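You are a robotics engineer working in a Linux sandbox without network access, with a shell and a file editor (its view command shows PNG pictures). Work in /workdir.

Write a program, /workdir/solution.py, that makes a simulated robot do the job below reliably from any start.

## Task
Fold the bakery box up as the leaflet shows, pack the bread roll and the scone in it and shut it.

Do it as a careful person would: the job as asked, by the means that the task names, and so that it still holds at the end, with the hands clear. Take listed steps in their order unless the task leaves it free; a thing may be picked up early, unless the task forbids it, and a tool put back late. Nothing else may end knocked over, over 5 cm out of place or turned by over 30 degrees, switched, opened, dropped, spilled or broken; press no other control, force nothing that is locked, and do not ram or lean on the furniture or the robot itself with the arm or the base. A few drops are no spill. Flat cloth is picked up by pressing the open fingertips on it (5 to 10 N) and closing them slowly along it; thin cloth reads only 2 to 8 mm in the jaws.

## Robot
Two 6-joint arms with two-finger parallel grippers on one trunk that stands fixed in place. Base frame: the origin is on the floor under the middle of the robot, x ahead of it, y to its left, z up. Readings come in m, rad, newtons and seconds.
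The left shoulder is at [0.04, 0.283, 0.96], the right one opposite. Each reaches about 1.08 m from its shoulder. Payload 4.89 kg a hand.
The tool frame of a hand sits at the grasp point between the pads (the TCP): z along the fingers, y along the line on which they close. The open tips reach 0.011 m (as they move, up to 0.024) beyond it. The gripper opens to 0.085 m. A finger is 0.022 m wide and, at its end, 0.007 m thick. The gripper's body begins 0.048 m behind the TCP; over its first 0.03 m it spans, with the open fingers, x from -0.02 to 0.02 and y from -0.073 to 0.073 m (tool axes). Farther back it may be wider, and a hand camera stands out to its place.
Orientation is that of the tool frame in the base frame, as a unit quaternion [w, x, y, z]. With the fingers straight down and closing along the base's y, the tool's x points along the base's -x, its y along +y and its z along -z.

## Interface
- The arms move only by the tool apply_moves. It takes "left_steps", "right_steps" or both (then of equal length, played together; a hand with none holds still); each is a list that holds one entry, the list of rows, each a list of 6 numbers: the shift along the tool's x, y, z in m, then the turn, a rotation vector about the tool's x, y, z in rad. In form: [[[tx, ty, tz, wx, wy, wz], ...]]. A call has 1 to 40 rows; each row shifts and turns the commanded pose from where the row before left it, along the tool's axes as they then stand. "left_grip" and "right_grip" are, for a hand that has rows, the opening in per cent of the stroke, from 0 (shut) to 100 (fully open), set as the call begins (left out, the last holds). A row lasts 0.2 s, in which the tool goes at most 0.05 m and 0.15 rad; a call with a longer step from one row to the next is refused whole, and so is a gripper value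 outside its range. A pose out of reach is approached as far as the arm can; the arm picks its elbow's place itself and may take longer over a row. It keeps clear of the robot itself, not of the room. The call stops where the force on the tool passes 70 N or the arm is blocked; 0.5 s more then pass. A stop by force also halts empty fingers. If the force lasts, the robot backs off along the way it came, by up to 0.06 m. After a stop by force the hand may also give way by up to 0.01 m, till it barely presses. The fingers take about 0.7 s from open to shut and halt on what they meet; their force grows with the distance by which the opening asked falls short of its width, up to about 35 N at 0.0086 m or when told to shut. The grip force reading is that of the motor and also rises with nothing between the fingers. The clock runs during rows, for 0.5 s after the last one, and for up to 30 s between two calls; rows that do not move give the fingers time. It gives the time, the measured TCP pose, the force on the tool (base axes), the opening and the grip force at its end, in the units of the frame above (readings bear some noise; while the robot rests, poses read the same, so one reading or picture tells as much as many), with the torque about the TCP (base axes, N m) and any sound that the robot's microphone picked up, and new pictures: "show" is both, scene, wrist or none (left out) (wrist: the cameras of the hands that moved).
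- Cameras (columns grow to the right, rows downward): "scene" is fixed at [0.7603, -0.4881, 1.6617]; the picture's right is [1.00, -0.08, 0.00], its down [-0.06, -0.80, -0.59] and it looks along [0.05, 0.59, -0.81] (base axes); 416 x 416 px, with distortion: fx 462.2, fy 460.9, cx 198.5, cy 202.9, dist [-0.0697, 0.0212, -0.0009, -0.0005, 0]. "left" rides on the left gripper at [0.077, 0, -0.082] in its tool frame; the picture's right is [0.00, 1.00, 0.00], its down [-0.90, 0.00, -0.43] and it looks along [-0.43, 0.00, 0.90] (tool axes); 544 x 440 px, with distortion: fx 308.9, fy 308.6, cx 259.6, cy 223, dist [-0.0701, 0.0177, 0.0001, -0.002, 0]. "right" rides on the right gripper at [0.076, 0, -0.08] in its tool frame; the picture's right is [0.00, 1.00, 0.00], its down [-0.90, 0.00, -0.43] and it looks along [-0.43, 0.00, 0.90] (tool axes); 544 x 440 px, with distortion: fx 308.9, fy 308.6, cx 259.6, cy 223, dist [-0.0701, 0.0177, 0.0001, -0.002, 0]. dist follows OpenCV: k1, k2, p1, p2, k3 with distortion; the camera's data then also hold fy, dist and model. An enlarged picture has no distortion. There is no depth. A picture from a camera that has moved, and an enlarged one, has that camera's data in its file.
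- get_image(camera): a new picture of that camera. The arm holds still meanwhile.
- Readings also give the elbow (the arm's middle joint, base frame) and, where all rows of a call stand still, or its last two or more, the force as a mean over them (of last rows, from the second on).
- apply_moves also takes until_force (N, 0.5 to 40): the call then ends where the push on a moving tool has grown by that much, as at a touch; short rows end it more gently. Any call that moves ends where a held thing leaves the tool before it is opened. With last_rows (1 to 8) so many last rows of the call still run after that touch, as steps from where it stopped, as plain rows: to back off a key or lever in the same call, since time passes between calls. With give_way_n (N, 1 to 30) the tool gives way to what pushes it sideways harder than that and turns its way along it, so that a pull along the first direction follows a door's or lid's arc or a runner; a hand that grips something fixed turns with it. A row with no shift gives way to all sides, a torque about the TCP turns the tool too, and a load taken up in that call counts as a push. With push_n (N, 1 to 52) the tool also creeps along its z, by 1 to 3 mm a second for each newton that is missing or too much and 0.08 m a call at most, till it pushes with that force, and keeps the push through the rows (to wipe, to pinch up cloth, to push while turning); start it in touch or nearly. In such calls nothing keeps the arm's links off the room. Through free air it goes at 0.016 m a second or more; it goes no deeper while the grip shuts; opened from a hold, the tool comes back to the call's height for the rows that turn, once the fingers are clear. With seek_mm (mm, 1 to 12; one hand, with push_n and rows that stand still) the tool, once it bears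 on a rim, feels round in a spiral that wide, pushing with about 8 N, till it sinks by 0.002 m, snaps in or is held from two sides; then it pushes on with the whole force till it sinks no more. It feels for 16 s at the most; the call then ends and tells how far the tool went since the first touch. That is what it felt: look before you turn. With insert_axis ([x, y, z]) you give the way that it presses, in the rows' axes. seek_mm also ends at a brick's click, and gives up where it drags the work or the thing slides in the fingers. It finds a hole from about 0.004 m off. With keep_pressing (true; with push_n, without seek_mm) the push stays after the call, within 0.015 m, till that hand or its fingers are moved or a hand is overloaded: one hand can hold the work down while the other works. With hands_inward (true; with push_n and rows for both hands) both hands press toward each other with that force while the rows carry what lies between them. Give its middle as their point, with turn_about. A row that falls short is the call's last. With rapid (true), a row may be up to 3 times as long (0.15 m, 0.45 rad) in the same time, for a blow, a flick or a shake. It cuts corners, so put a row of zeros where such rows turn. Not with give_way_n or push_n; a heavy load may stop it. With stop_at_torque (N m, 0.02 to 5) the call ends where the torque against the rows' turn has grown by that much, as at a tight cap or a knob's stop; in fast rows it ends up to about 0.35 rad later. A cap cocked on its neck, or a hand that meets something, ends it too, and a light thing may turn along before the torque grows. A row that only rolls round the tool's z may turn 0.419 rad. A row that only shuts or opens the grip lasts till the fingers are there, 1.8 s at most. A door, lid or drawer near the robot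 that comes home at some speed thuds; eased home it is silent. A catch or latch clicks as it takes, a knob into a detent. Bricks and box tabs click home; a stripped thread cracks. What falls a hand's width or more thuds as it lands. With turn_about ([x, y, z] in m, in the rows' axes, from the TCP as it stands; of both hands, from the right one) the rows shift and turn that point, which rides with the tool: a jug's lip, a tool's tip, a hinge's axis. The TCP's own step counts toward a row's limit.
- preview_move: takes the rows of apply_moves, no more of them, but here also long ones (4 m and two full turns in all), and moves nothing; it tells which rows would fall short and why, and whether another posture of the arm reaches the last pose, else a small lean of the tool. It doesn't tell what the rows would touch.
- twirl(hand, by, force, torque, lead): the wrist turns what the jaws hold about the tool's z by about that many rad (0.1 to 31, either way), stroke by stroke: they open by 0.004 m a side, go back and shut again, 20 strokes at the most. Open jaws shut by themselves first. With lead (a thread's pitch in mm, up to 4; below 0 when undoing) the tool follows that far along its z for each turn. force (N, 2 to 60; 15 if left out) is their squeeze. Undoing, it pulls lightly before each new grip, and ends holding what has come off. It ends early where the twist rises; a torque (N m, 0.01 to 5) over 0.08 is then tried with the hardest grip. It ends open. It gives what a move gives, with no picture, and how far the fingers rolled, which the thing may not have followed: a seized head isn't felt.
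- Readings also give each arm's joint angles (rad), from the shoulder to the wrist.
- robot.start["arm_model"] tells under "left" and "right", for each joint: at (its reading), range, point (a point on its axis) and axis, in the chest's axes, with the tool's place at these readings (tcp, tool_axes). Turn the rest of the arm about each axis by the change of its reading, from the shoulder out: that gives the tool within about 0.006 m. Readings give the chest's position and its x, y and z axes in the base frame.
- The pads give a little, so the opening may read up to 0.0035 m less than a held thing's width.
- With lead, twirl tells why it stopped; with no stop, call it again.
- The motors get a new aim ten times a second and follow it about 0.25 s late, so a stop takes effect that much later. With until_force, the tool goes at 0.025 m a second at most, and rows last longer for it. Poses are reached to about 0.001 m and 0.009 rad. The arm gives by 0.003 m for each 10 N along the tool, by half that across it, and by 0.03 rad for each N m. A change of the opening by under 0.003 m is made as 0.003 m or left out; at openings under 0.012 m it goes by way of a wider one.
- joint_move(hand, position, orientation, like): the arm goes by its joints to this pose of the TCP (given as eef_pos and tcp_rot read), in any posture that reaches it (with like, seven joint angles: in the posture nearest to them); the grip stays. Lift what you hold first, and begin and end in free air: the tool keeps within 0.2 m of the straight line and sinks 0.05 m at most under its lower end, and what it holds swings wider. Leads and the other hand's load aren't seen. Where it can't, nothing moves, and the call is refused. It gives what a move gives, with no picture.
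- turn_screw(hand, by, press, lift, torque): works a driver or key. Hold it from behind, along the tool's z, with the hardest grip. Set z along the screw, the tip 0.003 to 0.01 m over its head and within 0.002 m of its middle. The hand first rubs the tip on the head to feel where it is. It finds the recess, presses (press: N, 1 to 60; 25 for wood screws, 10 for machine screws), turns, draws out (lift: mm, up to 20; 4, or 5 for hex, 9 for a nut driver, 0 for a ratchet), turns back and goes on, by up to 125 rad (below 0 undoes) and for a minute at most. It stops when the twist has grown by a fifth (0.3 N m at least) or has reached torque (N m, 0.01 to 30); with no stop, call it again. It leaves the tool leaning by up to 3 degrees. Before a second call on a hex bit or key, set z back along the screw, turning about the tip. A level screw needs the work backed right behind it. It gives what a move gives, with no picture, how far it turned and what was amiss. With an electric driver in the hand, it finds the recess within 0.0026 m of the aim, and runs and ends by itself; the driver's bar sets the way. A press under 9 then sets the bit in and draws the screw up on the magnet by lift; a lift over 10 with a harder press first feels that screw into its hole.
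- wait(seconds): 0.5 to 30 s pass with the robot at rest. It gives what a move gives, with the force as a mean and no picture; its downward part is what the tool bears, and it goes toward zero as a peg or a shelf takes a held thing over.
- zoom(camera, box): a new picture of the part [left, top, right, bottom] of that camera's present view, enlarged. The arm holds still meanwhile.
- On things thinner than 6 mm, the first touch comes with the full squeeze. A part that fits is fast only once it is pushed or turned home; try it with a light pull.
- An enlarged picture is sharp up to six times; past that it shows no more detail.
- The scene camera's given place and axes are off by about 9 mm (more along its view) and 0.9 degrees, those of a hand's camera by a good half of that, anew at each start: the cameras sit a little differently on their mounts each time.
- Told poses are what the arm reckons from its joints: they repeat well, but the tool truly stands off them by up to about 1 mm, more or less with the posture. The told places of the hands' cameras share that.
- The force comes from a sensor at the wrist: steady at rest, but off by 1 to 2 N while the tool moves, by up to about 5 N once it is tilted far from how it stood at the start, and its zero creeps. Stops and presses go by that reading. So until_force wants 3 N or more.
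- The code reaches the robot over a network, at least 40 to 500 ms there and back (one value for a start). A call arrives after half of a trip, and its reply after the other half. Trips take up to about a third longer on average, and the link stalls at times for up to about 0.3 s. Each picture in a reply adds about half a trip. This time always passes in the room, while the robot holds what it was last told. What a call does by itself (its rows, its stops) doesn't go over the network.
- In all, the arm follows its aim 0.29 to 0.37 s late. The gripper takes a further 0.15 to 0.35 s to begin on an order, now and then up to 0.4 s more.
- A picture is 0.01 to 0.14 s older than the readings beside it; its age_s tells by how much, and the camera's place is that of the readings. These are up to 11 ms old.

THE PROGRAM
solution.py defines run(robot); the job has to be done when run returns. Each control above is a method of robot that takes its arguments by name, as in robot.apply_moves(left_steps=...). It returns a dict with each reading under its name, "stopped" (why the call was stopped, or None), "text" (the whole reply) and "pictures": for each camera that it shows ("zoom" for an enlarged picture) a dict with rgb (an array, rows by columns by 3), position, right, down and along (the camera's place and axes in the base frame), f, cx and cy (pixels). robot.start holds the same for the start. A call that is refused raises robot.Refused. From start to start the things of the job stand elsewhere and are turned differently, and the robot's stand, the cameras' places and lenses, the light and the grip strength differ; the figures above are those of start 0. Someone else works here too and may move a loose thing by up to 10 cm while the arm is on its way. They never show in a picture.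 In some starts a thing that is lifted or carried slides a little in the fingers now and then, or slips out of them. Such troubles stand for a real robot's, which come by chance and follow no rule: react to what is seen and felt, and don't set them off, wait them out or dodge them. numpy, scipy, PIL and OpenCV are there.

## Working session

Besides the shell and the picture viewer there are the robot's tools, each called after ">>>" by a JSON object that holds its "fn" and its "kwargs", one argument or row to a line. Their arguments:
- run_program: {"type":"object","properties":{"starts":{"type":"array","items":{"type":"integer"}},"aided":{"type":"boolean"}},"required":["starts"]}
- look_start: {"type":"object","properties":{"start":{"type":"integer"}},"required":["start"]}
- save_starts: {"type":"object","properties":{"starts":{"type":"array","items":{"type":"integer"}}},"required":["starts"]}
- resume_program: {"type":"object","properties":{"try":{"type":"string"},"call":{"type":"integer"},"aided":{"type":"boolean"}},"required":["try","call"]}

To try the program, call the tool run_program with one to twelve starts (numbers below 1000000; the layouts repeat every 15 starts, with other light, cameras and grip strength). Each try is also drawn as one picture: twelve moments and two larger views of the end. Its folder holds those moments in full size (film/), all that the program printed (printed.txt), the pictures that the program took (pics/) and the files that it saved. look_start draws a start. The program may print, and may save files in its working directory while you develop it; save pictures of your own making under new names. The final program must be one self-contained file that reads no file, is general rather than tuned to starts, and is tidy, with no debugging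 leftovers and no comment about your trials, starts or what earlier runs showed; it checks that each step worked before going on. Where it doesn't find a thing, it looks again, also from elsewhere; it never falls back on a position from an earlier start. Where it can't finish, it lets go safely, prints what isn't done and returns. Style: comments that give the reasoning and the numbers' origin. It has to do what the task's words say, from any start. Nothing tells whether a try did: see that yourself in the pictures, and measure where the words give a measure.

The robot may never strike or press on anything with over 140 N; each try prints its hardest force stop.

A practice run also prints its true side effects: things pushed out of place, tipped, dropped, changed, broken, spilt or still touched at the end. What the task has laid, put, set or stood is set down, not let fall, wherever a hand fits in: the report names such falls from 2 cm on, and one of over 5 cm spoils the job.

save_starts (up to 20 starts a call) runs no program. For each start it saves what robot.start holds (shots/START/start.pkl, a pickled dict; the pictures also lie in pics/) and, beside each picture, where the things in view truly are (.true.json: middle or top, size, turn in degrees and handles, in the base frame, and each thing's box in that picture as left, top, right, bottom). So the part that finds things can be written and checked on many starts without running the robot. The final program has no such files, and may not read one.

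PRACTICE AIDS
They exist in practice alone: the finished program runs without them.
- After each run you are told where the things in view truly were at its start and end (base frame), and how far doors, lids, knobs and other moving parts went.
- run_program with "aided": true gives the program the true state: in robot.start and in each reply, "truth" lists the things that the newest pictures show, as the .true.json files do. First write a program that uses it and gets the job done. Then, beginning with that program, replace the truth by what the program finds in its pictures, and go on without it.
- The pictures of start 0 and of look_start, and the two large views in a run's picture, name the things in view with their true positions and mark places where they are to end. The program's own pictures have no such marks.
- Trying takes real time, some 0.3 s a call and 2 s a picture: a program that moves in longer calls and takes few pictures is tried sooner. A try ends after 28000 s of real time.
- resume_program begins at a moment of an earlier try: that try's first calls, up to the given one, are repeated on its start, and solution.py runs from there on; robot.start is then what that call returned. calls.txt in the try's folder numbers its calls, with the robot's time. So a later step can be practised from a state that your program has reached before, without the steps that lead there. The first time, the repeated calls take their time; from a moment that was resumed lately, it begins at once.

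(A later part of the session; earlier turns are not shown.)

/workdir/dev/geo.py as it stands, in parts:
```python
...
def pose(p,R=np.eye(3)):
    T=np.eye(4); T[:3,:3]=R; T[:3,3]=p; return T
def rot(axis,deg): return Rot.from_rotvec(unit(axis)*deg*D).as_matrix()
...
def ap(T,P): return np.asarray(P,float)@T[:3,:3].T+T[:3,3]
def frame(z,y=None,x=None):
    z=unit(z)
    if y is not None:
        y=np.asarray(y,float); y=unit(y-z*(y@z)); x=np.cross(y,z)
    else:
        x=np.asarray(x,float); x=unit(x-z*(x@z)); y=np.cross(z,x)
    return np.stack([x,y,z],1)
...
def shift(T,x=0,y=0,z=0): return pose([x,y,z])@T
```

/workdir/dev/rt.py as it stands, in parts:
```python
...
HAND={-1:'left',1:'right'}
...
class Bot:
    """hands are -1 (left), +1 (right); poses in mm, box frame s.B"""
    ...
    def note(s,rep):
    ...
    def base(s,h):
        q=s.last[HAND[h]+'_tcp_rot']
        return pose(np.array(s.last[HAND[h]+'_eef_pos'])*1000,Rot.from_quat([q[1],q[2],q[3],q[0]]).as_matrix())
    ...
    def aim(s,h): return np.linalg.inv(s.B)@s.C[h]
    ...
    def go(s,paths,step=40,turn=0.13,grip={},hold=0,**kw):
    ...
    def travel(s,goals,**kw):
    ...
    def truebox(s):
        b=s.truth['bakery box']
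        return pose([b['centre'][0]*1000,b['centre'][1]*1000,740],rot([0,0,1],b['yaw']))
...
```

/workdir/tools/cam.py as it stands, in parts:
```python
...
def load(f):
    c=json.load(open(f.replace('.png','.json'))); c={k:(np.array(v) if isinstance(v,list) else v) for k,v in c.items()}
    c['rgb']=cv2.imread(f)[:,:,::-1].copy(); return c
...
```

```bash
cd /workdir; cat dev/chk.py; cat dev/mock.py; cat tools/cam.py; cat tools/mont.py; cat mk.sh; ls runs
```

```text
import pickle,sys
sys.path.insert(0,'/workdir/dev')
from geo import *
def gboxes(w):
    e=ext(w); h=w/2; o=np.interp(w,[0,85],[62,76]); B={}
    for s,n in ((-1,'-'),(1,'+')):
        f=lambda x,y0,y1,z0,z1:((-x,min(s*y0,s*y1),z0),(x,max(s*y0,s*y1),z1))
        B['pad'+n]=f(11,h,h+7,e-38,e); B['back'+n]=f(7,h+7,h+13,e-44,e-6); B['knuck'+n]=f(14,h,h+32,e-58,e-44)
        B['mid'+n]=f(20,h*0.5,(h+32+o)/2,-58,e-58); B['coup'+n]=f(20,0,o,-90,-55)
    B['palm']=((-20,-43,-78),(20,43,-50)); B['body']=((-36,-43,-103),(36,43,-78)); B['cyl']=((-37.5,-37.5,-200),(37.5,37.5,-103))
    B['wrist']=((-40,-40,-300),(40,40,-190))
    B['sbox']=((-56,-18,-122),(-33,18,-86)); B['cam']=((63,-22,-118),(97,22,-82)); B['arm']=((30,-15,-125),(70,15,-100))
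    return {k:np.array(v,float) for k,v in B.items()}
def _samp(poly):
    p=np.array(poly,np.float32); out=[]
    for a,b in zip(p,np.roll(p,-1,0)):
        n=int(np.linalg.norm(b-a)/2)+1; out+=[a+(b-a)*k/n for k in range(n)]
    for x in np.arange(p[:,0].min(),p[:,0].max(),3):
        for y in np.arange(p[:,1].min(),p[:,1].max(),3):
            if cv2.pointPolygonTest(p,(float(x),float(y)),False)>0: out.append((x,y))
    o=np.array(out); return np.c_[o,0*o[:,0]]
SAMP={k:_samp(v[3]) for k,v in PANELS.items()}
def sdf(P,b):
    q=np.abs(P-b.mean(0))-(b[1]-b[0])/2
def bpts(b,n=5):
    g=np.stack(np.meshgrid(*[np.linspace(b[0,i],b[1,i],n) for i in range(3)]),-1).reshape(-1,3); return g
def clear(T,w,a,edge=-15,other=None,lim=10,Tb=np.eye(4)):
    F=folded(a); I=np.linalg.inv(T); G=gboxes(w); out=[]
    for k in PANELS:
        P=ap(I@Tb@F[k],SAMP[k]); d={g:sdf(P,b).min()-MID for g,b in G.items()}
        g=min(d,key=d.get)
        if d[g]<lim: out.append((d[g],k,g))
    d={}
    for g,b in G.items():
        P=ap(T,bpts(b)); q=np.c_[edge-P[:,1],P[:,2]]
        d[g]=(np.linalg.norm(np.maximum(q,0),axis=1)+np.minimum(q.max(1),0)).min()
    g=min(d,key=d.get)
    if d[g]<lim: out.append((d[g],'TABLE',g))
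    if other is not None:
        d={}
        for g2,b2 in gboxes(other[1]).items():
            P=ap(I@other[0],bpts(b2))
            for g,b in G.items(): d[g+'/'+g2]=sdf(P,b).min()
        g=min(d,key=d.get)
        if d[g]<40: out.append((d[g],'HAND',g))
    return sorted(out)
def say(o): return ' '.join('%s:%s %.0f'%(k,g,d) for d,k,g in o)
class Arm:
    J=[0,1,3,4,5,6]
    def __init__(s,start,h):
        m=start['arm_model'][h]; c=np.array(start['chest position'])
        s.at=np.array(m['at'])[s.J]; s.rng=np.array(m['range'])[s.J]
        s.pt=(np.array(m['point'])[s.J]+c)*1000; s.ax=np.array([unit(a) for a in np.array(m['axis'])[s.J]])
        s.T0=pose((np.array(m['tcp'])+c)*1000,frame(m['tool_axes'][2],y=m['tool_axes'][1]))
    def links(s,q):
        M=np.eye(4); out=[]
        Rs=Rot.from_rotvec(s.ax*(q-s.at)[:,None]).as_matrix()
        for R,p in zip(Rs,s.pt):
            M=M@pose(p-R@p,R); out.append(M)
        return out
    def fk(s,q): return s.links(q)[-1]@s.T0
    def pts(s,q): return np.array([ap(M,p) for M,p in zip(s.links(q),s.pt)])
    def ik(s,T,q=None,it=80):
        q=(s.at if q is None else q).copy()
        for _ in range(it):
            L=s.links(q); E=L[-1]@s.T0
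            e=np.r_[T[:3,3]-E[:3,3],300*Rot.from_matrix(T[:3,:3]@E[:3,:3].T).as_rotvec()]
            if np.linalg.norm(e)<0.1: break
            a=np.array([M[:3,:3]@x for M,x in zip(L,s.ax)]); p=np.array([ap(M,x) for M,x in zip(L,s.pt)])
            Jm=np.r_[np.cross(a,E[:3,3]-p).T,300*a.T]
            d=Jm.T@np.linalg.solve(Jm@Jm.T+100*np.eye(6),e)
            q=q+d*min(1,0.3/np.abs(d).max()); q[:5]=np.clip(q[:5],s.rng[:5,0],s.rng[:5,1])
        return q,np.linalg.norm(e)
ST=pickle.load(open('/workdir/shots/14/start.pkl','rb'))
ARM={h:Arm(ST,h) for h in ('left','right')}
SITES={'near':pose([427,30,740],rot([0,0,1],-90)),'mid':pose([560,20,740],rot([0,0,1],-90)),'far':pose([670,0,740],rot([0,0,1],-90)),
       'diag':pose([620,15,740],rot([0,0,1],-45))}
def reach(h,Ts,sites=SITES):
    """joint ranges used along a path, per site"""
    for n,B in sites.items():
        q=None; Q=[]; E=0; Z=[]; K=[]
        for T in Ts:
            q,e=ARM[h].ik(B@T,q)
            if not Q: q[5]=(q[5]+np.pi)%(2*np.pi)-np.pi
            Q.append(q); E=max(E,e); Z.append(ARM[h].pts(q)[3:,2].min()-740); K.append(keepout(h,B@T,q))
        Q=np.array(Q)/D
        bad=E>1 or np.abs(Q[:,5]).max()>170 or np.abs(np.sin(Q[:,4]*D)).min()<0.35 or Q[:,2].max()>158 or Q[:,2].min()<20 or min(K)[0]<15
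        print('   %-4s %s err%.0f'%(n,'BAD' if bad else 'ok ',E),' '.join('q%d %.0f..%.0f'%(i+1,Q[:,i].min(),Q[:,i].max()) for i in range(6)),'wristz %.0f body %.0f out %.0f'%(min(Z),min(K)[0],max(k[1] for k in K)))
def draw(items,a,out,Tb=np.eye(4),views=((0,0),(90,0),(0,90),(35,25)),sc=1.1):
    """orthographic wire views; items = [(T,w)]"""
    ims=[]; F=folded(a)
    for az,el in views:
        V=rot([1,0,0],el-90)@rot([0,0,1],-az); im=np.full((440,520,3),255,np.uint8)
        pr=lambda P:np.int32(((P-[0,30,70])@V.T)[:,:2]*[sc,-sc]+[260,220])
        for k,v in PANELS.items(): cv2.polylines(im,[pr(ap(Tb@F[k],np.c_[v[3],np.zeros(len(v[3]))]))],True,(0,120,200),1,cv2.LINE_AA)
        for i,(T,w) in enumerate(items):
            for b in gboxes(w).values():
                cv2.polylines(im,[cv2.convexHull(pr(ap(T,bpts(b,2))))],True,[(200,0,0),(0,150,0),(0,0,200),(0,0,0)][i%4],1,cv2.LINE_AA)
        ims.append(im)
    cv2.imwrite(out,np.vstack([np.hstack(ims[i:i+2]) for i in range(0,len(ims),2)]))
def solve(h,T):
    q,e=ARM[h].ik(T); q[5]=(q[5]+np.pi)%(2*np.pi)-np.pi; return q,e
def spheres(h,T,w,q=None):
    q,e=ARM[h].ik(T,q); P=ARM[h].pts(q); W=ap(T,[0,0,-242]); out=[]
    def seg(n,a,b,r):
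        k=int(np.linalg.norm(b-a)/15)+2
        out.extend((n,a+(b-a)*t,r) for t in np.linspace(0,1,k))
    seg('fore',P[2],P[3],38); seg('w1',P[3]+(P[3]-P[4])*0.16,P[4],40); seg('w2',P[4]+(P[4]-W)*0.1,W+(W-P[4])*0.1,40); seg('w3',ap(T,[0,0,-262]),ap(T,[0,0,-125]),40)
    for g,b in gboxes(w).items():
        if g not in ('cyl','wrist'): out.extend((g,p,0) for p in ap(T,bpts(b,4)))
    return [o[0] for o in out],np.array([o[1] for o in out]),np.array([o[2] for o in out]),q
def arms(TL,wl,TR,wr,sites=SITES):
    s=''
    for n,B in sites.items():
        a,Pa,ra,_=spheres('left',B@TL,wl); b,Pb,rb,_=spheres('right',B@TR,wr)
        d=np.linalg.norm(Pa[:,None]-Pb[None],axis=2)-ra[:,None]-rb[None]; i,j=np.unravel_index(d.argmin(),d.shape)
        s+=' %s %.0f %s/%s'%(n,d.min(),a[i],b[j])
    return s

def keepout(h,T,q,w=0):
    n,P,r,_=spheres(h,T,w,q); r=np.where(r>0,r+35,0); d=np.c_[P[:,0]-160,P[:,2]-780]
    out=(P[:,1]*(1 if h=='left' else -1)+np.maximum(r-35,0))[P[:,0]>200].max()
    return (np.linalg.norm(np.maximum(d,0),axis=1)+np.minimum(d.max(1),0)-r).min(),out
"""offline stand-in for Bot: replays commanded paths against the expected card state"""
import sys; sys.path.insert(0,'/workdir/dev')
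from chk import *
import chk
HAND={-1:'left',1:'right'}
class Mock:
    def __init__(s,C,w,st,site='near',edge=-25):
        s.C=dict(C); s.w=dict(w); s.st=dict(st); s.B=SITES[site]; s.site=site; s.edge=edge; s.path={-1:[],1:[]}; s.skip=(); s.q={-1:None,1:None}; s.last={}; s.lim=7; s.n=0
    def aim(s,h): return s.C[h]
    T=aim
    def expect(s,**k): s.st.update(k)
    def angles(s): return s.st
    def go(s,paths,step=40,turn=0.13,grip={},hold=0,**kw):
        paths={h:(p if isinstance(p,list) else [p]) for h,p in paths.items()}; s.w.update(grip); worst={}
        for i in range(max(map(len,paths.values()))):
            tg={h:p[min(i,len(p)-1)] for h,p in paths.items()}; A=dict(s.C)
            k=max(max(int(gap(A[h],tg[h])[0]/12),int(gap(A[h],tg[h])[1]/0.15))+1 for h in tg)
            for j in range(k):
                for h in tg: s.C[h]=interp(A[h],tg[h],(j+1)/k)
                for h in tg:
                    s.path[h].append(s.C[h])
                    for d,p,g in clear(s.C[h],s.w[h],s.st,s.edge,(s.C[-h],s.w[-h]),s.lim):
                        if p=='HAND' and d>20: continue
                        if d<worst.get((h,p),(99,))[0]: worst[h,p]=(d,g)
        s.n+=1
        if worst:
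            f=sys._getframe(1); f=f.f_back if f.f_code.co_name in('travel','up','arc','grip') else f
            print('  %s:%d'%(f.f_code.co_name,f.f_lineno),' '.join('%s>%s:%s %.0f'%('LR'[h>0],p,g,d) for (h,p),(d,g) in sorted(worst.items(),key=lambda k:k[1][0])))
    def travel(s,goals,**kw):
        out={}
        for h,T in goals.items():
            A=ARM[HAND[h]]; q0,_=solve(HAND[h],s.B@s.C[h]); q1,e=A.ik(s.B@T,q0); q1[5]=(q1[5]+np.pi)%(2*np.pi)-np.pi
            out[h]=(s.C[h],T,q0,q1,max(1,int(np.abs(q1-q0)[3:].max()/0.5)+1))
        n=max(o[4] for o in out.values()); Ri=s.B[:3,:3].T
        return s.go({h:[pose(T0[:3,3]+(T[:3,3]-T0[:3,3])*k/n,Ri@ARM[HAND[h]].fk(q0+(q1-q0)*k/n)[:3,:3]) for k in range(1,n)]+[T] for h,(T0,T,q0,q1,_) in out.items()},**kw)
    def grip(s,h,w,**k): s.w[h]=w; return {'text':''}
    def wait(s,t): pass
    def rep(s,tag,*h): print(tag,end=' | ') if 0 else None
    def snap(s,*a,**k): pass
    def save(s,n): pass
    def arms(s): print('  arms',arms(s.C[-1],s.w[-1],s.C[1],s.w[1]))
    def reach(s):
        for h in HAND:
            if s.path[h]: print(' ',HAND[h]); reach(HAND[h],s.path[h][::2]); s.path[h]=[]
exec(compile(open('/workdir/dev/ops.py').read(),'ops','exec'))
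import numpy as np, cv2, json
def load(f):
    c=json.load(open(f.replace('.png','.json'))); c={k:(np.array(v) if isinstance(v,list) else v) for k,v in c.items()}
    c['rgb']=cv2.imread(f)[:,:,::-1].copy(); return c
def project(c,P):
    d=np.asarray(P,float)-c['position']
    z=d@c['along']; x=d@c['right']/z; y=d@c['down']/z
    if 'dist' in c and c['dist'] is not None:
        k1,k2,p1,p2,k3=c['dist']; r2=x*x+y*y; g=1+k1*r2+k2*r2*r2+k3*r2**3
        x,y=x*g+2*p1*x*y+p2*(r2+2*x*x), y*g+p1*(r2+2*y*y)+2*p2*x*y
    return np.stack([c['f']*x+c['cx'],c.get('fy',c['f'])*y+c['cy']],-1)
def rect(c,ctr,yaw,x0,x1,y0,y1,res,z=0.742):
    X,Y=np.meshgrid(np.arange(x0,x1,res),np.arange(y1,y0,-res))
    a=np.radians(yaw)
    P=np.stack([ctr[0]+X*np.cos(a)-Y*np.sin(a),ctr[1]+X*np.sin(a)+Y*np.cos(a),0*X+z],-1)
    uv=project(c,P).astype(np.float32)
    return cv2.remap(c['rgb'],uv[...,0],uv[...,1],cv2.INTER_CUBIC)
import sys
from PIL import Image, ImageDraw
out=sys.argv[1]; cols=int(sys.argv[2]); fs=sys.argv[3:]
ims=[Image.open(f).convert('RGB') for f in fs]
w=max(i.size[0] for i in ims); h=max(i.size[1] for i in ims)
W=Image.new('RGB',(w*cols,h*((len(ims)+cols-1)//cols)))
d=ImageDraw.Draw(W)
for i,im in enumerate(ims):
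    W.paste(im,(w*(i%cols),h*(i//cols))); d.text((w*(i%cols)+3,h*(i//cols)+3),fs[i].split('/')[-1],fill=(255,0,0))
W.save(out)
#!/bin/bash
cd /workdir; cat dev/geo.py dev/rt.py dev/ops.py dev/main.py > solution.py; python3 -c "import solution"
002_start0
003_start14
004_start14
005_start14
006_start14
007_start14
008_start14
009_start14
010_start14
011_start14
012_start14
013_start14
014_start14
015_start14
016_start14
017_start14
018_start14
019_start14
020_start14
021_start14
022_start14
023_start14
024_start14
025_start14
026_start14
027_start14
028_start14
029_start14
030_start14
031_start14
032_start14
033_start14
```

```bash
cd /workdir; python3 tools/mont.py pics/all_scene.png 5 $(for i in $(seq 0 14); do echo shots/$i/pics/000_scene.png; done); ls shots/0/pics; cat shots/0/pics/000_scene.true.json | head -c 3000; echo; cat shots/0/pics/000_scene.json
```

```text
000_left.json
000_left.png
000_left.true.json
000_right.json
000_right.png
000_right.true.json
000_scene.json
000_scene.png
000_scene.true.json
{"time_s": 0.0, "things": [{"name": "bakery box", "centre": [0.77, 0.078, 0.741], "size": [0.161, 0.102, 0.002], "yaw": -53.0, "tilt": 0, "foot_top_z": [0.74, 0.742], "box": [147, 205, 226, 274]}, {"name": "bread roll", "centre": [1.024, -0.138, 0.768], "size": [0.057, 0.057, 0.036], "yaw": 108.0, "tilt": 0, "foot_top_z": [0.75, 0.786], "box": [302, 299, 330, 327]}, {"name": "bakery box inside", "top": [0.773, 0.08, 0.742], "size": [0.122, 0.076], "yaw": -53.0}, {"name": "scone", "centre": [0.994, -0.047, 0.768], "size": [0.052, 0.053, 0.037], "yaw": 108.0, "tilt": 0, "foot_top_z": [0.75, 0.787], "box": [281, 261, 306, 286]}, {"name": "bakery box left inner wall", "centre": [0.67, 0.21, 0.741], "handles": [[0.658, 0.225, 0.741]], "moves": "turns", "axis": [0.8,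 0.6, 0.0], "pivot": [0.686, 0.189, 0.741], "now": -0.0, "shut_open": [90.0, 0.0], "box": [121, 180, 164, 212]}, {"name": "bakery box left wall top", "centre": [0.687, 0.187, 0.741], "moves": "turns", "axis": [0.8, 0.6, 0.0], "pivot": [0.688, 0.185, 0.741], "now": -0.0, "shut_open": [90.0, 0.0], "box": [134, 191, 166, 213]}, {"name": "bakery box left front ear", "centre": [0.648, 0.112, 0.741], "handles": [[0.641, 0.127, 0.741]], "moves": "turns", "axis": [0.8, 0.6, 0.0], "pivot": [0.66, 0.093, 0.741], "now": -0.0, "shut_open": [90.0, 0.0], "box": [124, 218, 147, 242]}, {"name": "bakery box left outer wall", "centre": [0.705, 0.164, 0.741], "moves": "turns", "axis": [0.8, 0.6, 0.0], "pivot": [0.721, 0.142, 0.741], "now": -0.0, "shut_open": [90.0, 0.0], "box": [134, 192, 180, 228]}, {"name": "bakery box left back ear", "centre": [0.77, 0.204, 0.741], "handles": [[0.757, 0.215, 0.741]], "moves": "turns", "axis": [0.8, 0.6, 0.0], "pivot": [0.785, 0.188, 0.741], "now": 0.0, "shut_open": [90.0, 0.0], "box": [171, 186, 197, 205]}, {"name": "bakery box front wall", "centre": [0.708, 0.031, 0.741], "moves": "turns", "axis": [-0.6, 0.8, 0.0], "pivot": [0.729, 0.047, 0.741], "now": 0.0, "shut_open": [90.0, 0.0], "box": [130, 229, 192, 288]}, {"name": "bakery box right front ear", "centre": [0.77, -0.048, 0.741], "handles": [[0.783, -0.06, 0.741]], "moves": "turns", "axis": [-0.8, -0.6, 0.0], "pivot": [0.755, -0.032, 0.741], "now": -0.0, "shut_open": [90.0, 0.0], "box": [174, 274, 205, 299]}, {"name": "bakery box left lid wing", "centre": [0.839, 0.246, 0.741], "handles": [[0.836, 0.267, 0.741]], "moves": "turns", "axis": [0.8, 0.6, 0.0], "pivot": [0.849, 0.229, 0.741], "now": 0.0, "shut_open": [90.0, 0.0], "box": [197, 168, 226, 194]}, {"name": "bakery box back wall", "centre": [0.832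, 0.125, 0.741], "moves": "turns", "axis": [0.6, -0.8, 0.0], "pivot": [0.811, 0.109, 0.741], "now": -0.0, "shut_open": [90.0, 0.0], "box": [181, 193, 243, 247]}, {"name": "bakery box right outer wall", "centre": [0.835, -0.008, 0.741], "moves": "turns", "axis": [-0.8, -0.6, 0.0], "pivot": [0.819, 0.013, 0.741], "now": -0.0, "shut_open": [90.0, 0.0], "box": [193, 248, 244, 291]}, {"name": "bakery box right wall top", "cen
{"position": [0.7603, -0.4881, 1.6617], "right": [0.997, -0.0775, 0.0], "down": [-0.0624, -0.8029, -0.5928], "along": [0.0459, 0.591, -0.8054], "f": 462.2, "cx": 198.5, "cy": 202.9, "fy": 460.9, "dist": [-0.0697, 0.0212, -0.0009, -0.0005, 0], "model": "radial", "age_s": 0.071}
```

View /workdir/pics/all_scene.png

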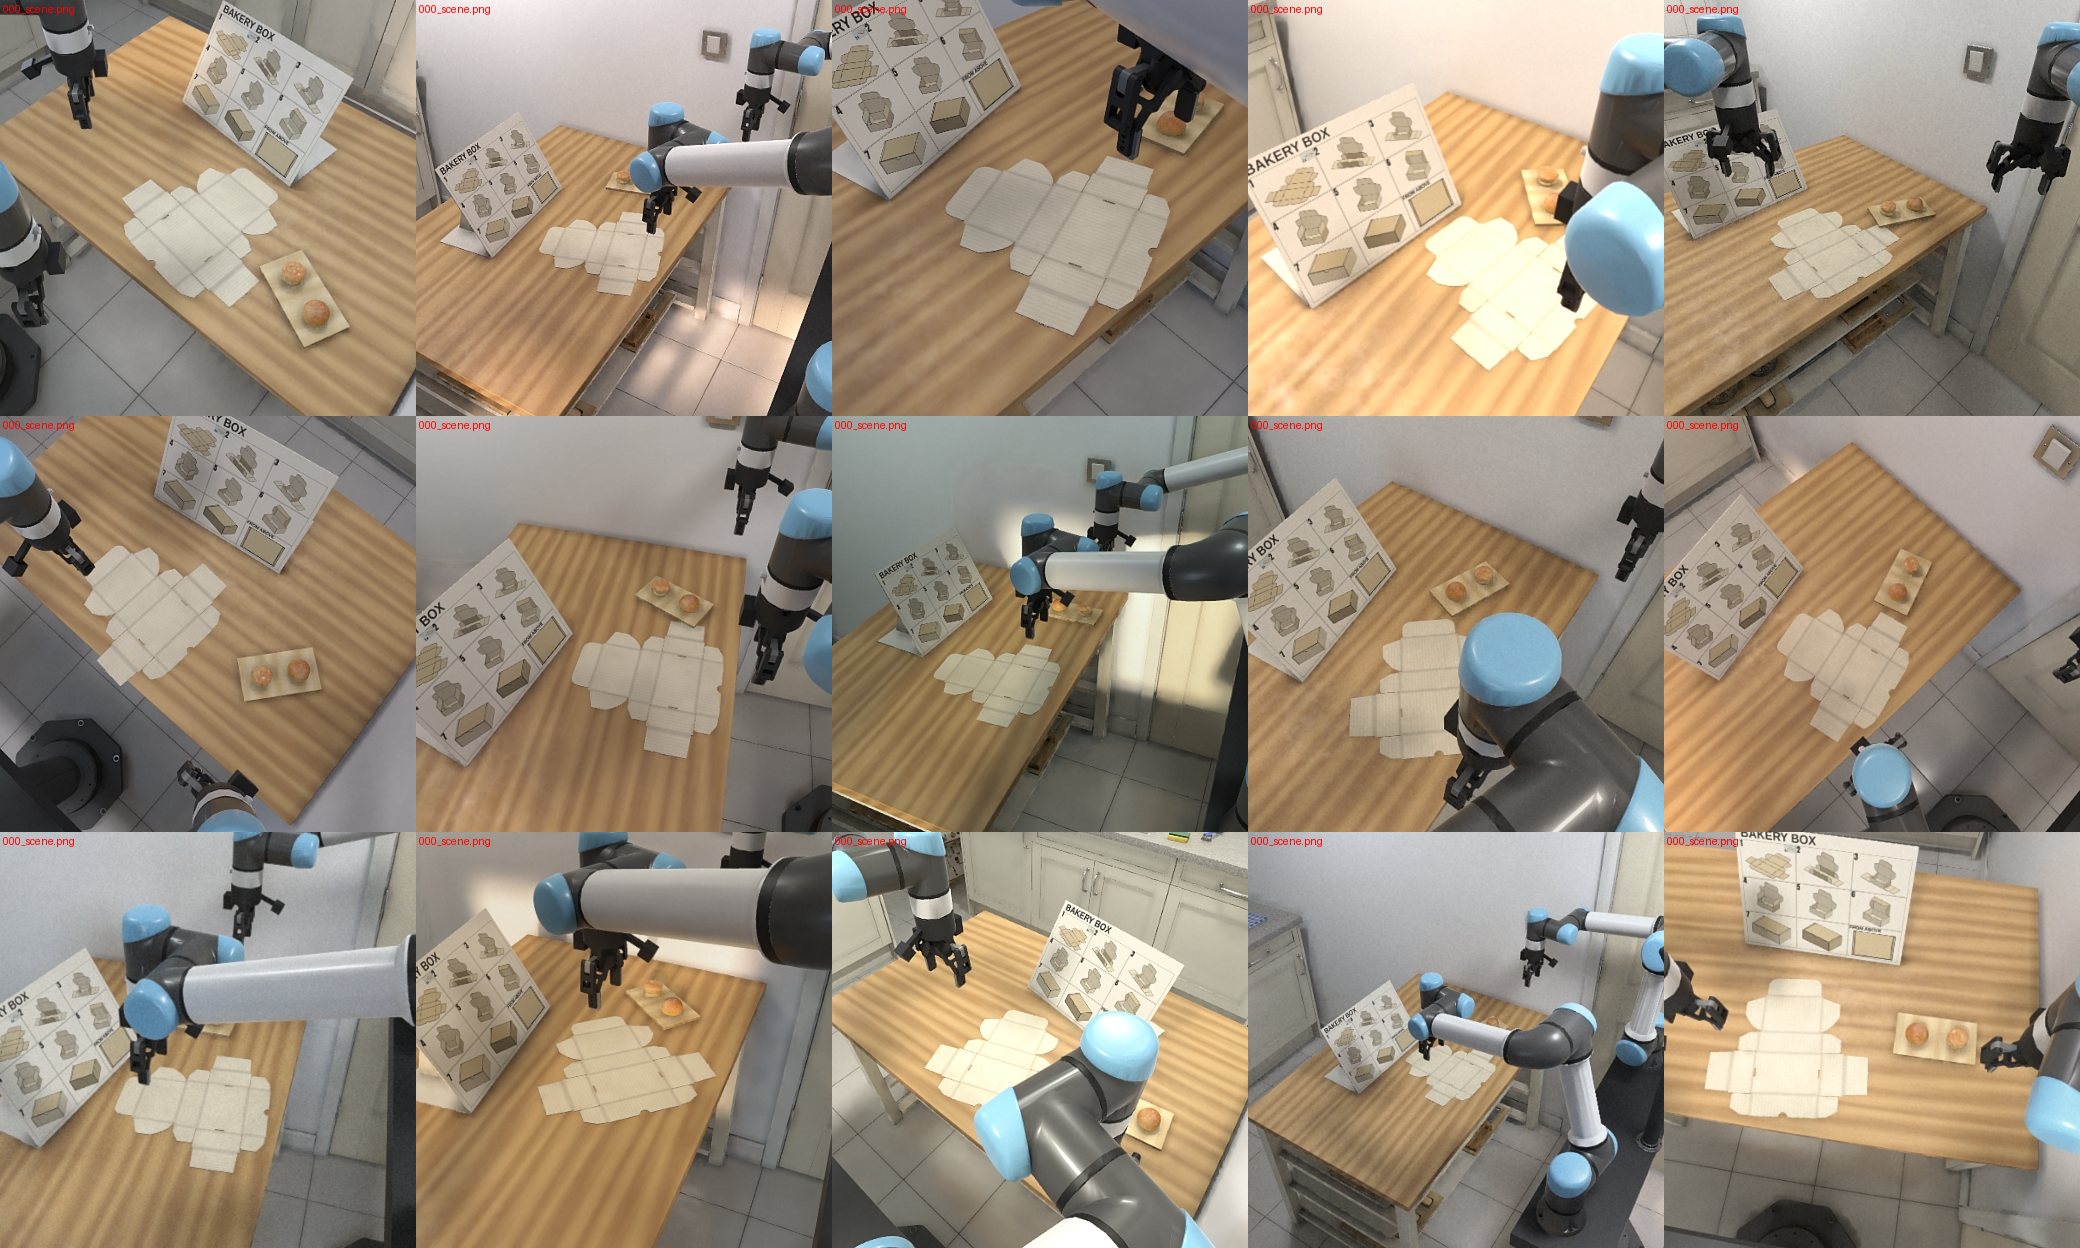

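>>> {"fn": "save_starts", "kwargs": {
  "starts": [15,16,19,20,24,26,29,30,34,45]
}}

```text
shots/15: start.pkl, pics/000_scene.true.json, pics/000_right.true.json, pics/000_left.true.json
shots/16: start.pkl, pics/000_scene.true.json, pics/000_right.true.json, pics/000_left.true.json
shots/19: start.pkl, pics/000_scene.true.json, pics/000_right.true.json, pics/000_left.true.json
shots/20: start.pkl, pics/000_scene.true.json, pics/000_right.true.json, pics/000_left.true.json
shots/24: start.pkl, pics/000_scene.true.json, pics/000_right.true.json, pics/000_left.true.json
shots/26: start.pkl, pics/000_scene.true.json, pics/000_right.true.json, pics/000_left.true.json
shots/29: start.pkl, pics/000_scene.true.json, pics/000_right.true.json, pics/000_left.true.json
shots/30: start.pkl, pics/000_scene.true.json, pics/000_right.true.json, pics/000_left.true.json
shots/34: start.pkl, pics/000_scene.true.json, pics/000_right.true.json, pics/000_left.true.json
shots/45: start.pkl, pics/000_scene.true.json, pics/000_right.true.json, pics/000_left.true.json
```

```bash
cd /workdir; cat > tools/lay.py <<'E'
import json,pickle,glob,os,numpy as np
for s in sorted(int(os.path.basename(d)) for d in glob.glob('shots/*')):
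    th={}
    for f in glob.glob(f'shots/{s}/pics/*.true.json'):
        for t in json.load(open(f))['things']: th[t['name']]=t
    st=pickle.load(open(f'shots/{s}/start.pkl','rb'))
    g=lambda n:(th[n]['centre'],th[n].get('yaw')) if n in th else None
    print(s,s%15,g('bakery box'),g('bread roll'),g('scone'),'L',st['left_eef_pos'],'R',st['right_eef_pos'],'cam',np.round(st['pictures']['scene']['position'],2),st['chest position'],[k for k in th if not k.startswith('bakery') and k not in('scone','bread roll')])
E
python3 tools/lay.py | sort -k2,2n -k1,1n
```

```text
0 0 ([0.77, 0.078, 0.741], -53.0) ([1.024, -0.138, 0.768], 108.0) ([0.994, -0.047, 0.768], 108.0) L [0.5918, 0.206, 1.0449] R [0.5374, -0.1603, 1.0003] cam [ 0.76 -0.49  1.66] [0.0, -0.0001, 0.9601] []
15 0 ([0.77, 0.078, 0.741], -53.0) ([1.024, -0.138, 0.768], 108.0) ([0.994, -0.047, 0.768], 108.0) L [0.5711, 0.238, 1.0257] R [0.6285, -0.2736, 1.006] cam [0.23 0.58 1.37] [-0.0001, -0.0, 0.9601] []
30 0 ([0.77, 0.078, 0.741], -53.0) ([1.024, -0.138, 0.768], 108.0) ([0.994, -0.047, 0.768], 108.0) L [0.6976, 0.2366, 0.9737] R [0.6691, -0.3496, 1.0523] cam [ 0.74 -0.57  1.63] [0.0001, 0.0001, 0.9599] []
45 0 ([0.77, 0.078, 0.741], -53.0) ([1.024, -0.138, 0.768], 108.0) ([0.994, -0.047, 0.768], 108.0) L [0.6121, 0.3159, 0.982] R [0.5809, -0.2586, 1.075] cam [-0.83  0.97  2.01] [-0.0001, 0.0001, 0.9601] []
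1 1 ([0.695, 0.02, 0.741], -72.0) ([0.788, -0.329, 0.768], 14.0) ([0.881, -0.305, 0.768], 14.0) L [0.5453, 0.1318, 0.9749] R [0.4644, -0.3139, 1.0428] cam [0.12 1.12 1.75] [0.0002, 0.0, 0.9597] []
16 1 ([0.695, 0.02, 0.741], -72.0) ([0.788, -0.329, 0.768], 14.0) ([0.881, -0.305, 0.768], 14.0) L [0.5424, 0.1418, 1.0638] R [0.6819, -0.3727, 1.0129] cam [0.58 0.5  1.51] [0.0001, 0.0001, 0.9601] ['cooling board']
2 2 ([0.682, -0.011, 0.741], -67.0) ([0.763, -0.317, 0.768], -79.0) ([0.782, -0.411, 0.768], -79.0) L [0.5578, 0.0529, 1.0603] R [0.6474, -0.4345, 0.992] cam [0.32 0.41 1.39] [0.0, -0.0001, 0.96] ['cooling board']
3 3 ([0.724, -0.034, 0.741], -98.0) ([0.803, -0.273, 0.768], -51.0) ([0.863, -0.347, 0.768], -51.0) L [0.6026, 0.1295, 1.0334] R [0.4594, -0.3214, 1.0227] cam [0.51 0.52 1.48] [0.0, 0.0001, 0.9599] []
4 4 ([0.765, 0.135, 0.741], -48.0) ([1.013, -0.089, 0.768], 114.0) ([0.974, -0.001, 0.77], 114.0) L [0.6897, 0.3101, 1.0477] R [0.6734, -0.2522, 1.0516] cam [0.07 0.03 1.41] [-0.0001, 0.0, 0.9599] []
19 4 ([0.765, 0.135, 0.741], -48.0) ([1.013, -0.089, 0.768], 114.0) ([0.974, -0.001, 0.77], 114.0) L [0.6119, 0.2951, 0.9889] R [0.5721, -0.2178, 1.007] cam [ 0.73 -0.03  1.82] [-0.0, 0.0, 0.96] []
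34 4 ([0.765, 0.135, 0.741], -48.0) ([1.013, -0.089, 0.768], 114.0) ([0.974, -0.001, 0.77], 114.0) L [0.6038, 0.3362, 1.0271] R [0.5285, -0.1881, 1.0218] cam [0.19 0.56 1.4 ] [-0.0001, -0.0002, 0.96] []
5 5 ([0.674, -0.026, 0.741], -5.0) ([0.802, -0.372, 0.768], 139.0) ([0.73, -0.309, 0.768], 139.0) L [0.6219, 0.1332, 1.0386] R [0.4871, -0.3549, 1.0765] cam [ 0.57 -0.25  1.71] [0.0, 0.0001, 0.9599] []
20 5 ([0.674, -0.026, 0.741], -5.0) ([0.802, -0.372, 0.768], 139.0) ([0.73, -0.309, 0.768], 139.0) L [0.5498, 0.1098, 1.0151] R [0.6678, -0.4118, 1.0308] cam [ 0.53 -0.09  1.72] [-0.0, 0.0001, 0.9601] ['cooling board']
6 6 ([0.688, -0.063, 0.741], -89.0) ([0.7, -0.312, 0.769], -24.0) ([0.788, -0.351, 0.769], -24.0) L [0.5583, 0.0483, 1.0212] R [0.6146, -0.3787, 1.0089] cam [0.69 0.51 1.57] [0.0001, 0.0001, 0.9599] ['cooling board']
7 7 ([0.755, 0.079, 0.741], -86.0) ([0.792, -0.356, 0.768], 179.0) ([0.696, -0.355, 0.768], 179.0) L [0.6698, 0.1255, 0.9883] R [0.6255, -0.295, 0.9828] cam [0.19 1.22 1.75] [0.0002, 0.0, 0.96] ['cooling board']
8 8 ([0.736, -0.023, 0.741], -139.0) ([0.893, -0.325, 0.768], -109.0) ([0.861, -0.415, 0.768], -109.0) L [0.5512, 0.1006, 1.037] R [0.5269, -0.3837, 1.0454] cam [0.5  0.24 1.55] [0.0, 0.0, 0.9601] []
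9 9 ([0.795, -0.09, 0.741], -74.0) ([0.902, -0.337, 0.768], -68.0) ([0.937, -0.426, 0.768], -68.0) L [0.6103, 0.0392, 0.9812] R [0.4689, -0.4268, 0.9935] cam [0.66 0.03 1.76] [-0.0001, 0.0, 0.96] []
24 9 ([0.795, -0.09, 0.741], -74.0) ([0.902, -0.337, 0.768], -68.0) ([0.937, -0.426, 0.768], -68.0) L [0.635, 0.0447, 0.9777] R [0.6508, -0.4586, 1.0472] cam [0.6  0.26 1.61] [-0.0001, -0.0, 0.9599] []
10 10 ([0.539, 0.015, 0.741], -83.0) ([0.648, -0.312, 0.768], 1.0) ([0.744, -0.31, 0.768], 1.0) L [0.6352, 0.2021, 0.9956] R [0.5847, -0.3162, 1.0184] cam [0.35 0.9  1.6 ] [0.0001, 0.0002, 0.9601] ['cooling board']
11 11 ([0.594, -0.034, 0.741], -137.0) ([0.596, -0.325, 0.768], -38.0) ([0.672, -0.384, 0.768], -38.0) L [0.6155, 0.0266, 1.0016] R [0.4798, -0.4406, 1.0071] cam [0.25 0.79 1.52] [0.0003, -0.0, 0.9601] ['cooling board']
26 11 ([0.594, -0.034, 0.741], -137.0) ([0.596, -0.325, 0.768], -38.0) ([0.672, -0.384, 0.768], -38.0) L [0.5593, 0.0401, 1.0702] R [0.4935, -0.4014, 0.9783] cam [0.14 0.7  1.58] [0.0002, -0.0001, 0.96] ['cooling board']
12 12 ([0.569, -0.028, 0.741], -72.0) ([0.693, -0.409, 0.768], 99.0) ([0.679, -0.315, 0.768], 99.0) L [0.5543, 0.0824, 1.039] R [0.414, -0.3779, 0.9794] cam [ 0.17 -0.46  1.53] [-0.0001, 0.0001, 0.96] ['cooling board']
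13 13 ([0.684, -0.024, 0.741], -93.0) ([0.73, -0.375, 0.768], 70.0) ([0.762, -0.284, 0.768], 70.0) L [0.6578, 0.1974, 1.0403] R [0.543, -0.3495, 1.0717] cam [-0.16  1.35  2.2 ] [-0.0001, 0.0002, 0.9599] ['cooling board']
14 14 ([0.537, 0.013, 0.741], -83.0) ([0.679, -0.282, 0.768], -90.0) ([0.679, -0.378, 0.768], -90.0) L [0.5432, 0.1409, 1.0101] R [0.5225, -0.4263, 1.0587] cam [ 0.29 -0.2   1.7 ] [-0.0002, 0.0001, 0.9601] []
29 14 ([0.537, 0.013, 0.741], -83.0) ([0.679, -0.282, 0.768], -90.0) ([0.679, -0.378, 0.768], -90.0) L [0.6702, 0.1291, 0.9867] R [0.5058, -0.3133, 1.025] cam [0.24 0.82 1.6 ] [0.0, 0.0001, 0.9598] ['cooling board']
```

```bash
cd /workdir; cat > dev/main.py <<'E'
CAMP=np.array([77,0,-82.]); CAMR=frame([-0.43,0,0.9],x=[0,1,0])
def eye(at,height,yaw=0,tilt=0):
    """tool pose in base frame whose camera looks at `at` from height; yaw of the picture"""
    Rc=rot([0,0,1],yaw)@rot([0,1,0],-tilt)@frame([0,0,-1],x=[0,1,0])
    R=Rc@CAMR.T; p=np.array(at,float)-Rc[:,2]*height
    return pose(p-R@CAMP,R)
def run(robot):
    import pickle
    b=Bot(robot); pics=[]
    def shot(h,tag):
        r=b.note(robot.get_image(camera=HAND[h])); p=r['pictures'][HAND[h]]
        pics.append(dict(tag=tag,h=h,pic=p,tool=b.base(h),q=b.last[HAND[h]+'_joint angles'],truth=dict(b.truth)))
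        print(tag,h,[k for k in p],np.round(np.array(b.last[HAND[h]+'_joint angles'])/D))
    b.go({h:shift(b.aim(h),z=1150-b.aim(h)[2,3]) for h in HAND},grip={-1:85,1:85})
    b.travel({-1:eye([620,150,740],520),1:eye([660,-300,740],520)},hold=3)
    shot(-1,'wide'); shot(1,'wide')
    B=b.truebox(); c=ap(B,[0,50,0])
    park={-1:eye([480,380,740],480),1:eye([480,-330,740],480)}
    for h in (1,-1):
        b.travel({-h:park[-h]})
        for yaw,ht,tilt in ((0,430,0),(-70,430,0),(70,430,0),(0,400,25)):
            at=c+rot([0,0,1],yaw)@[45,0,0]
            b.travel({h:eye(at,ht,yaw,tilt)},hold=3); shot(h,'cal')
        b.travel({h:park[h]})
    pickle.dump(pics,open('survey.pkl','wb'))
E
./mk.sh
```

```text
(no output)
```

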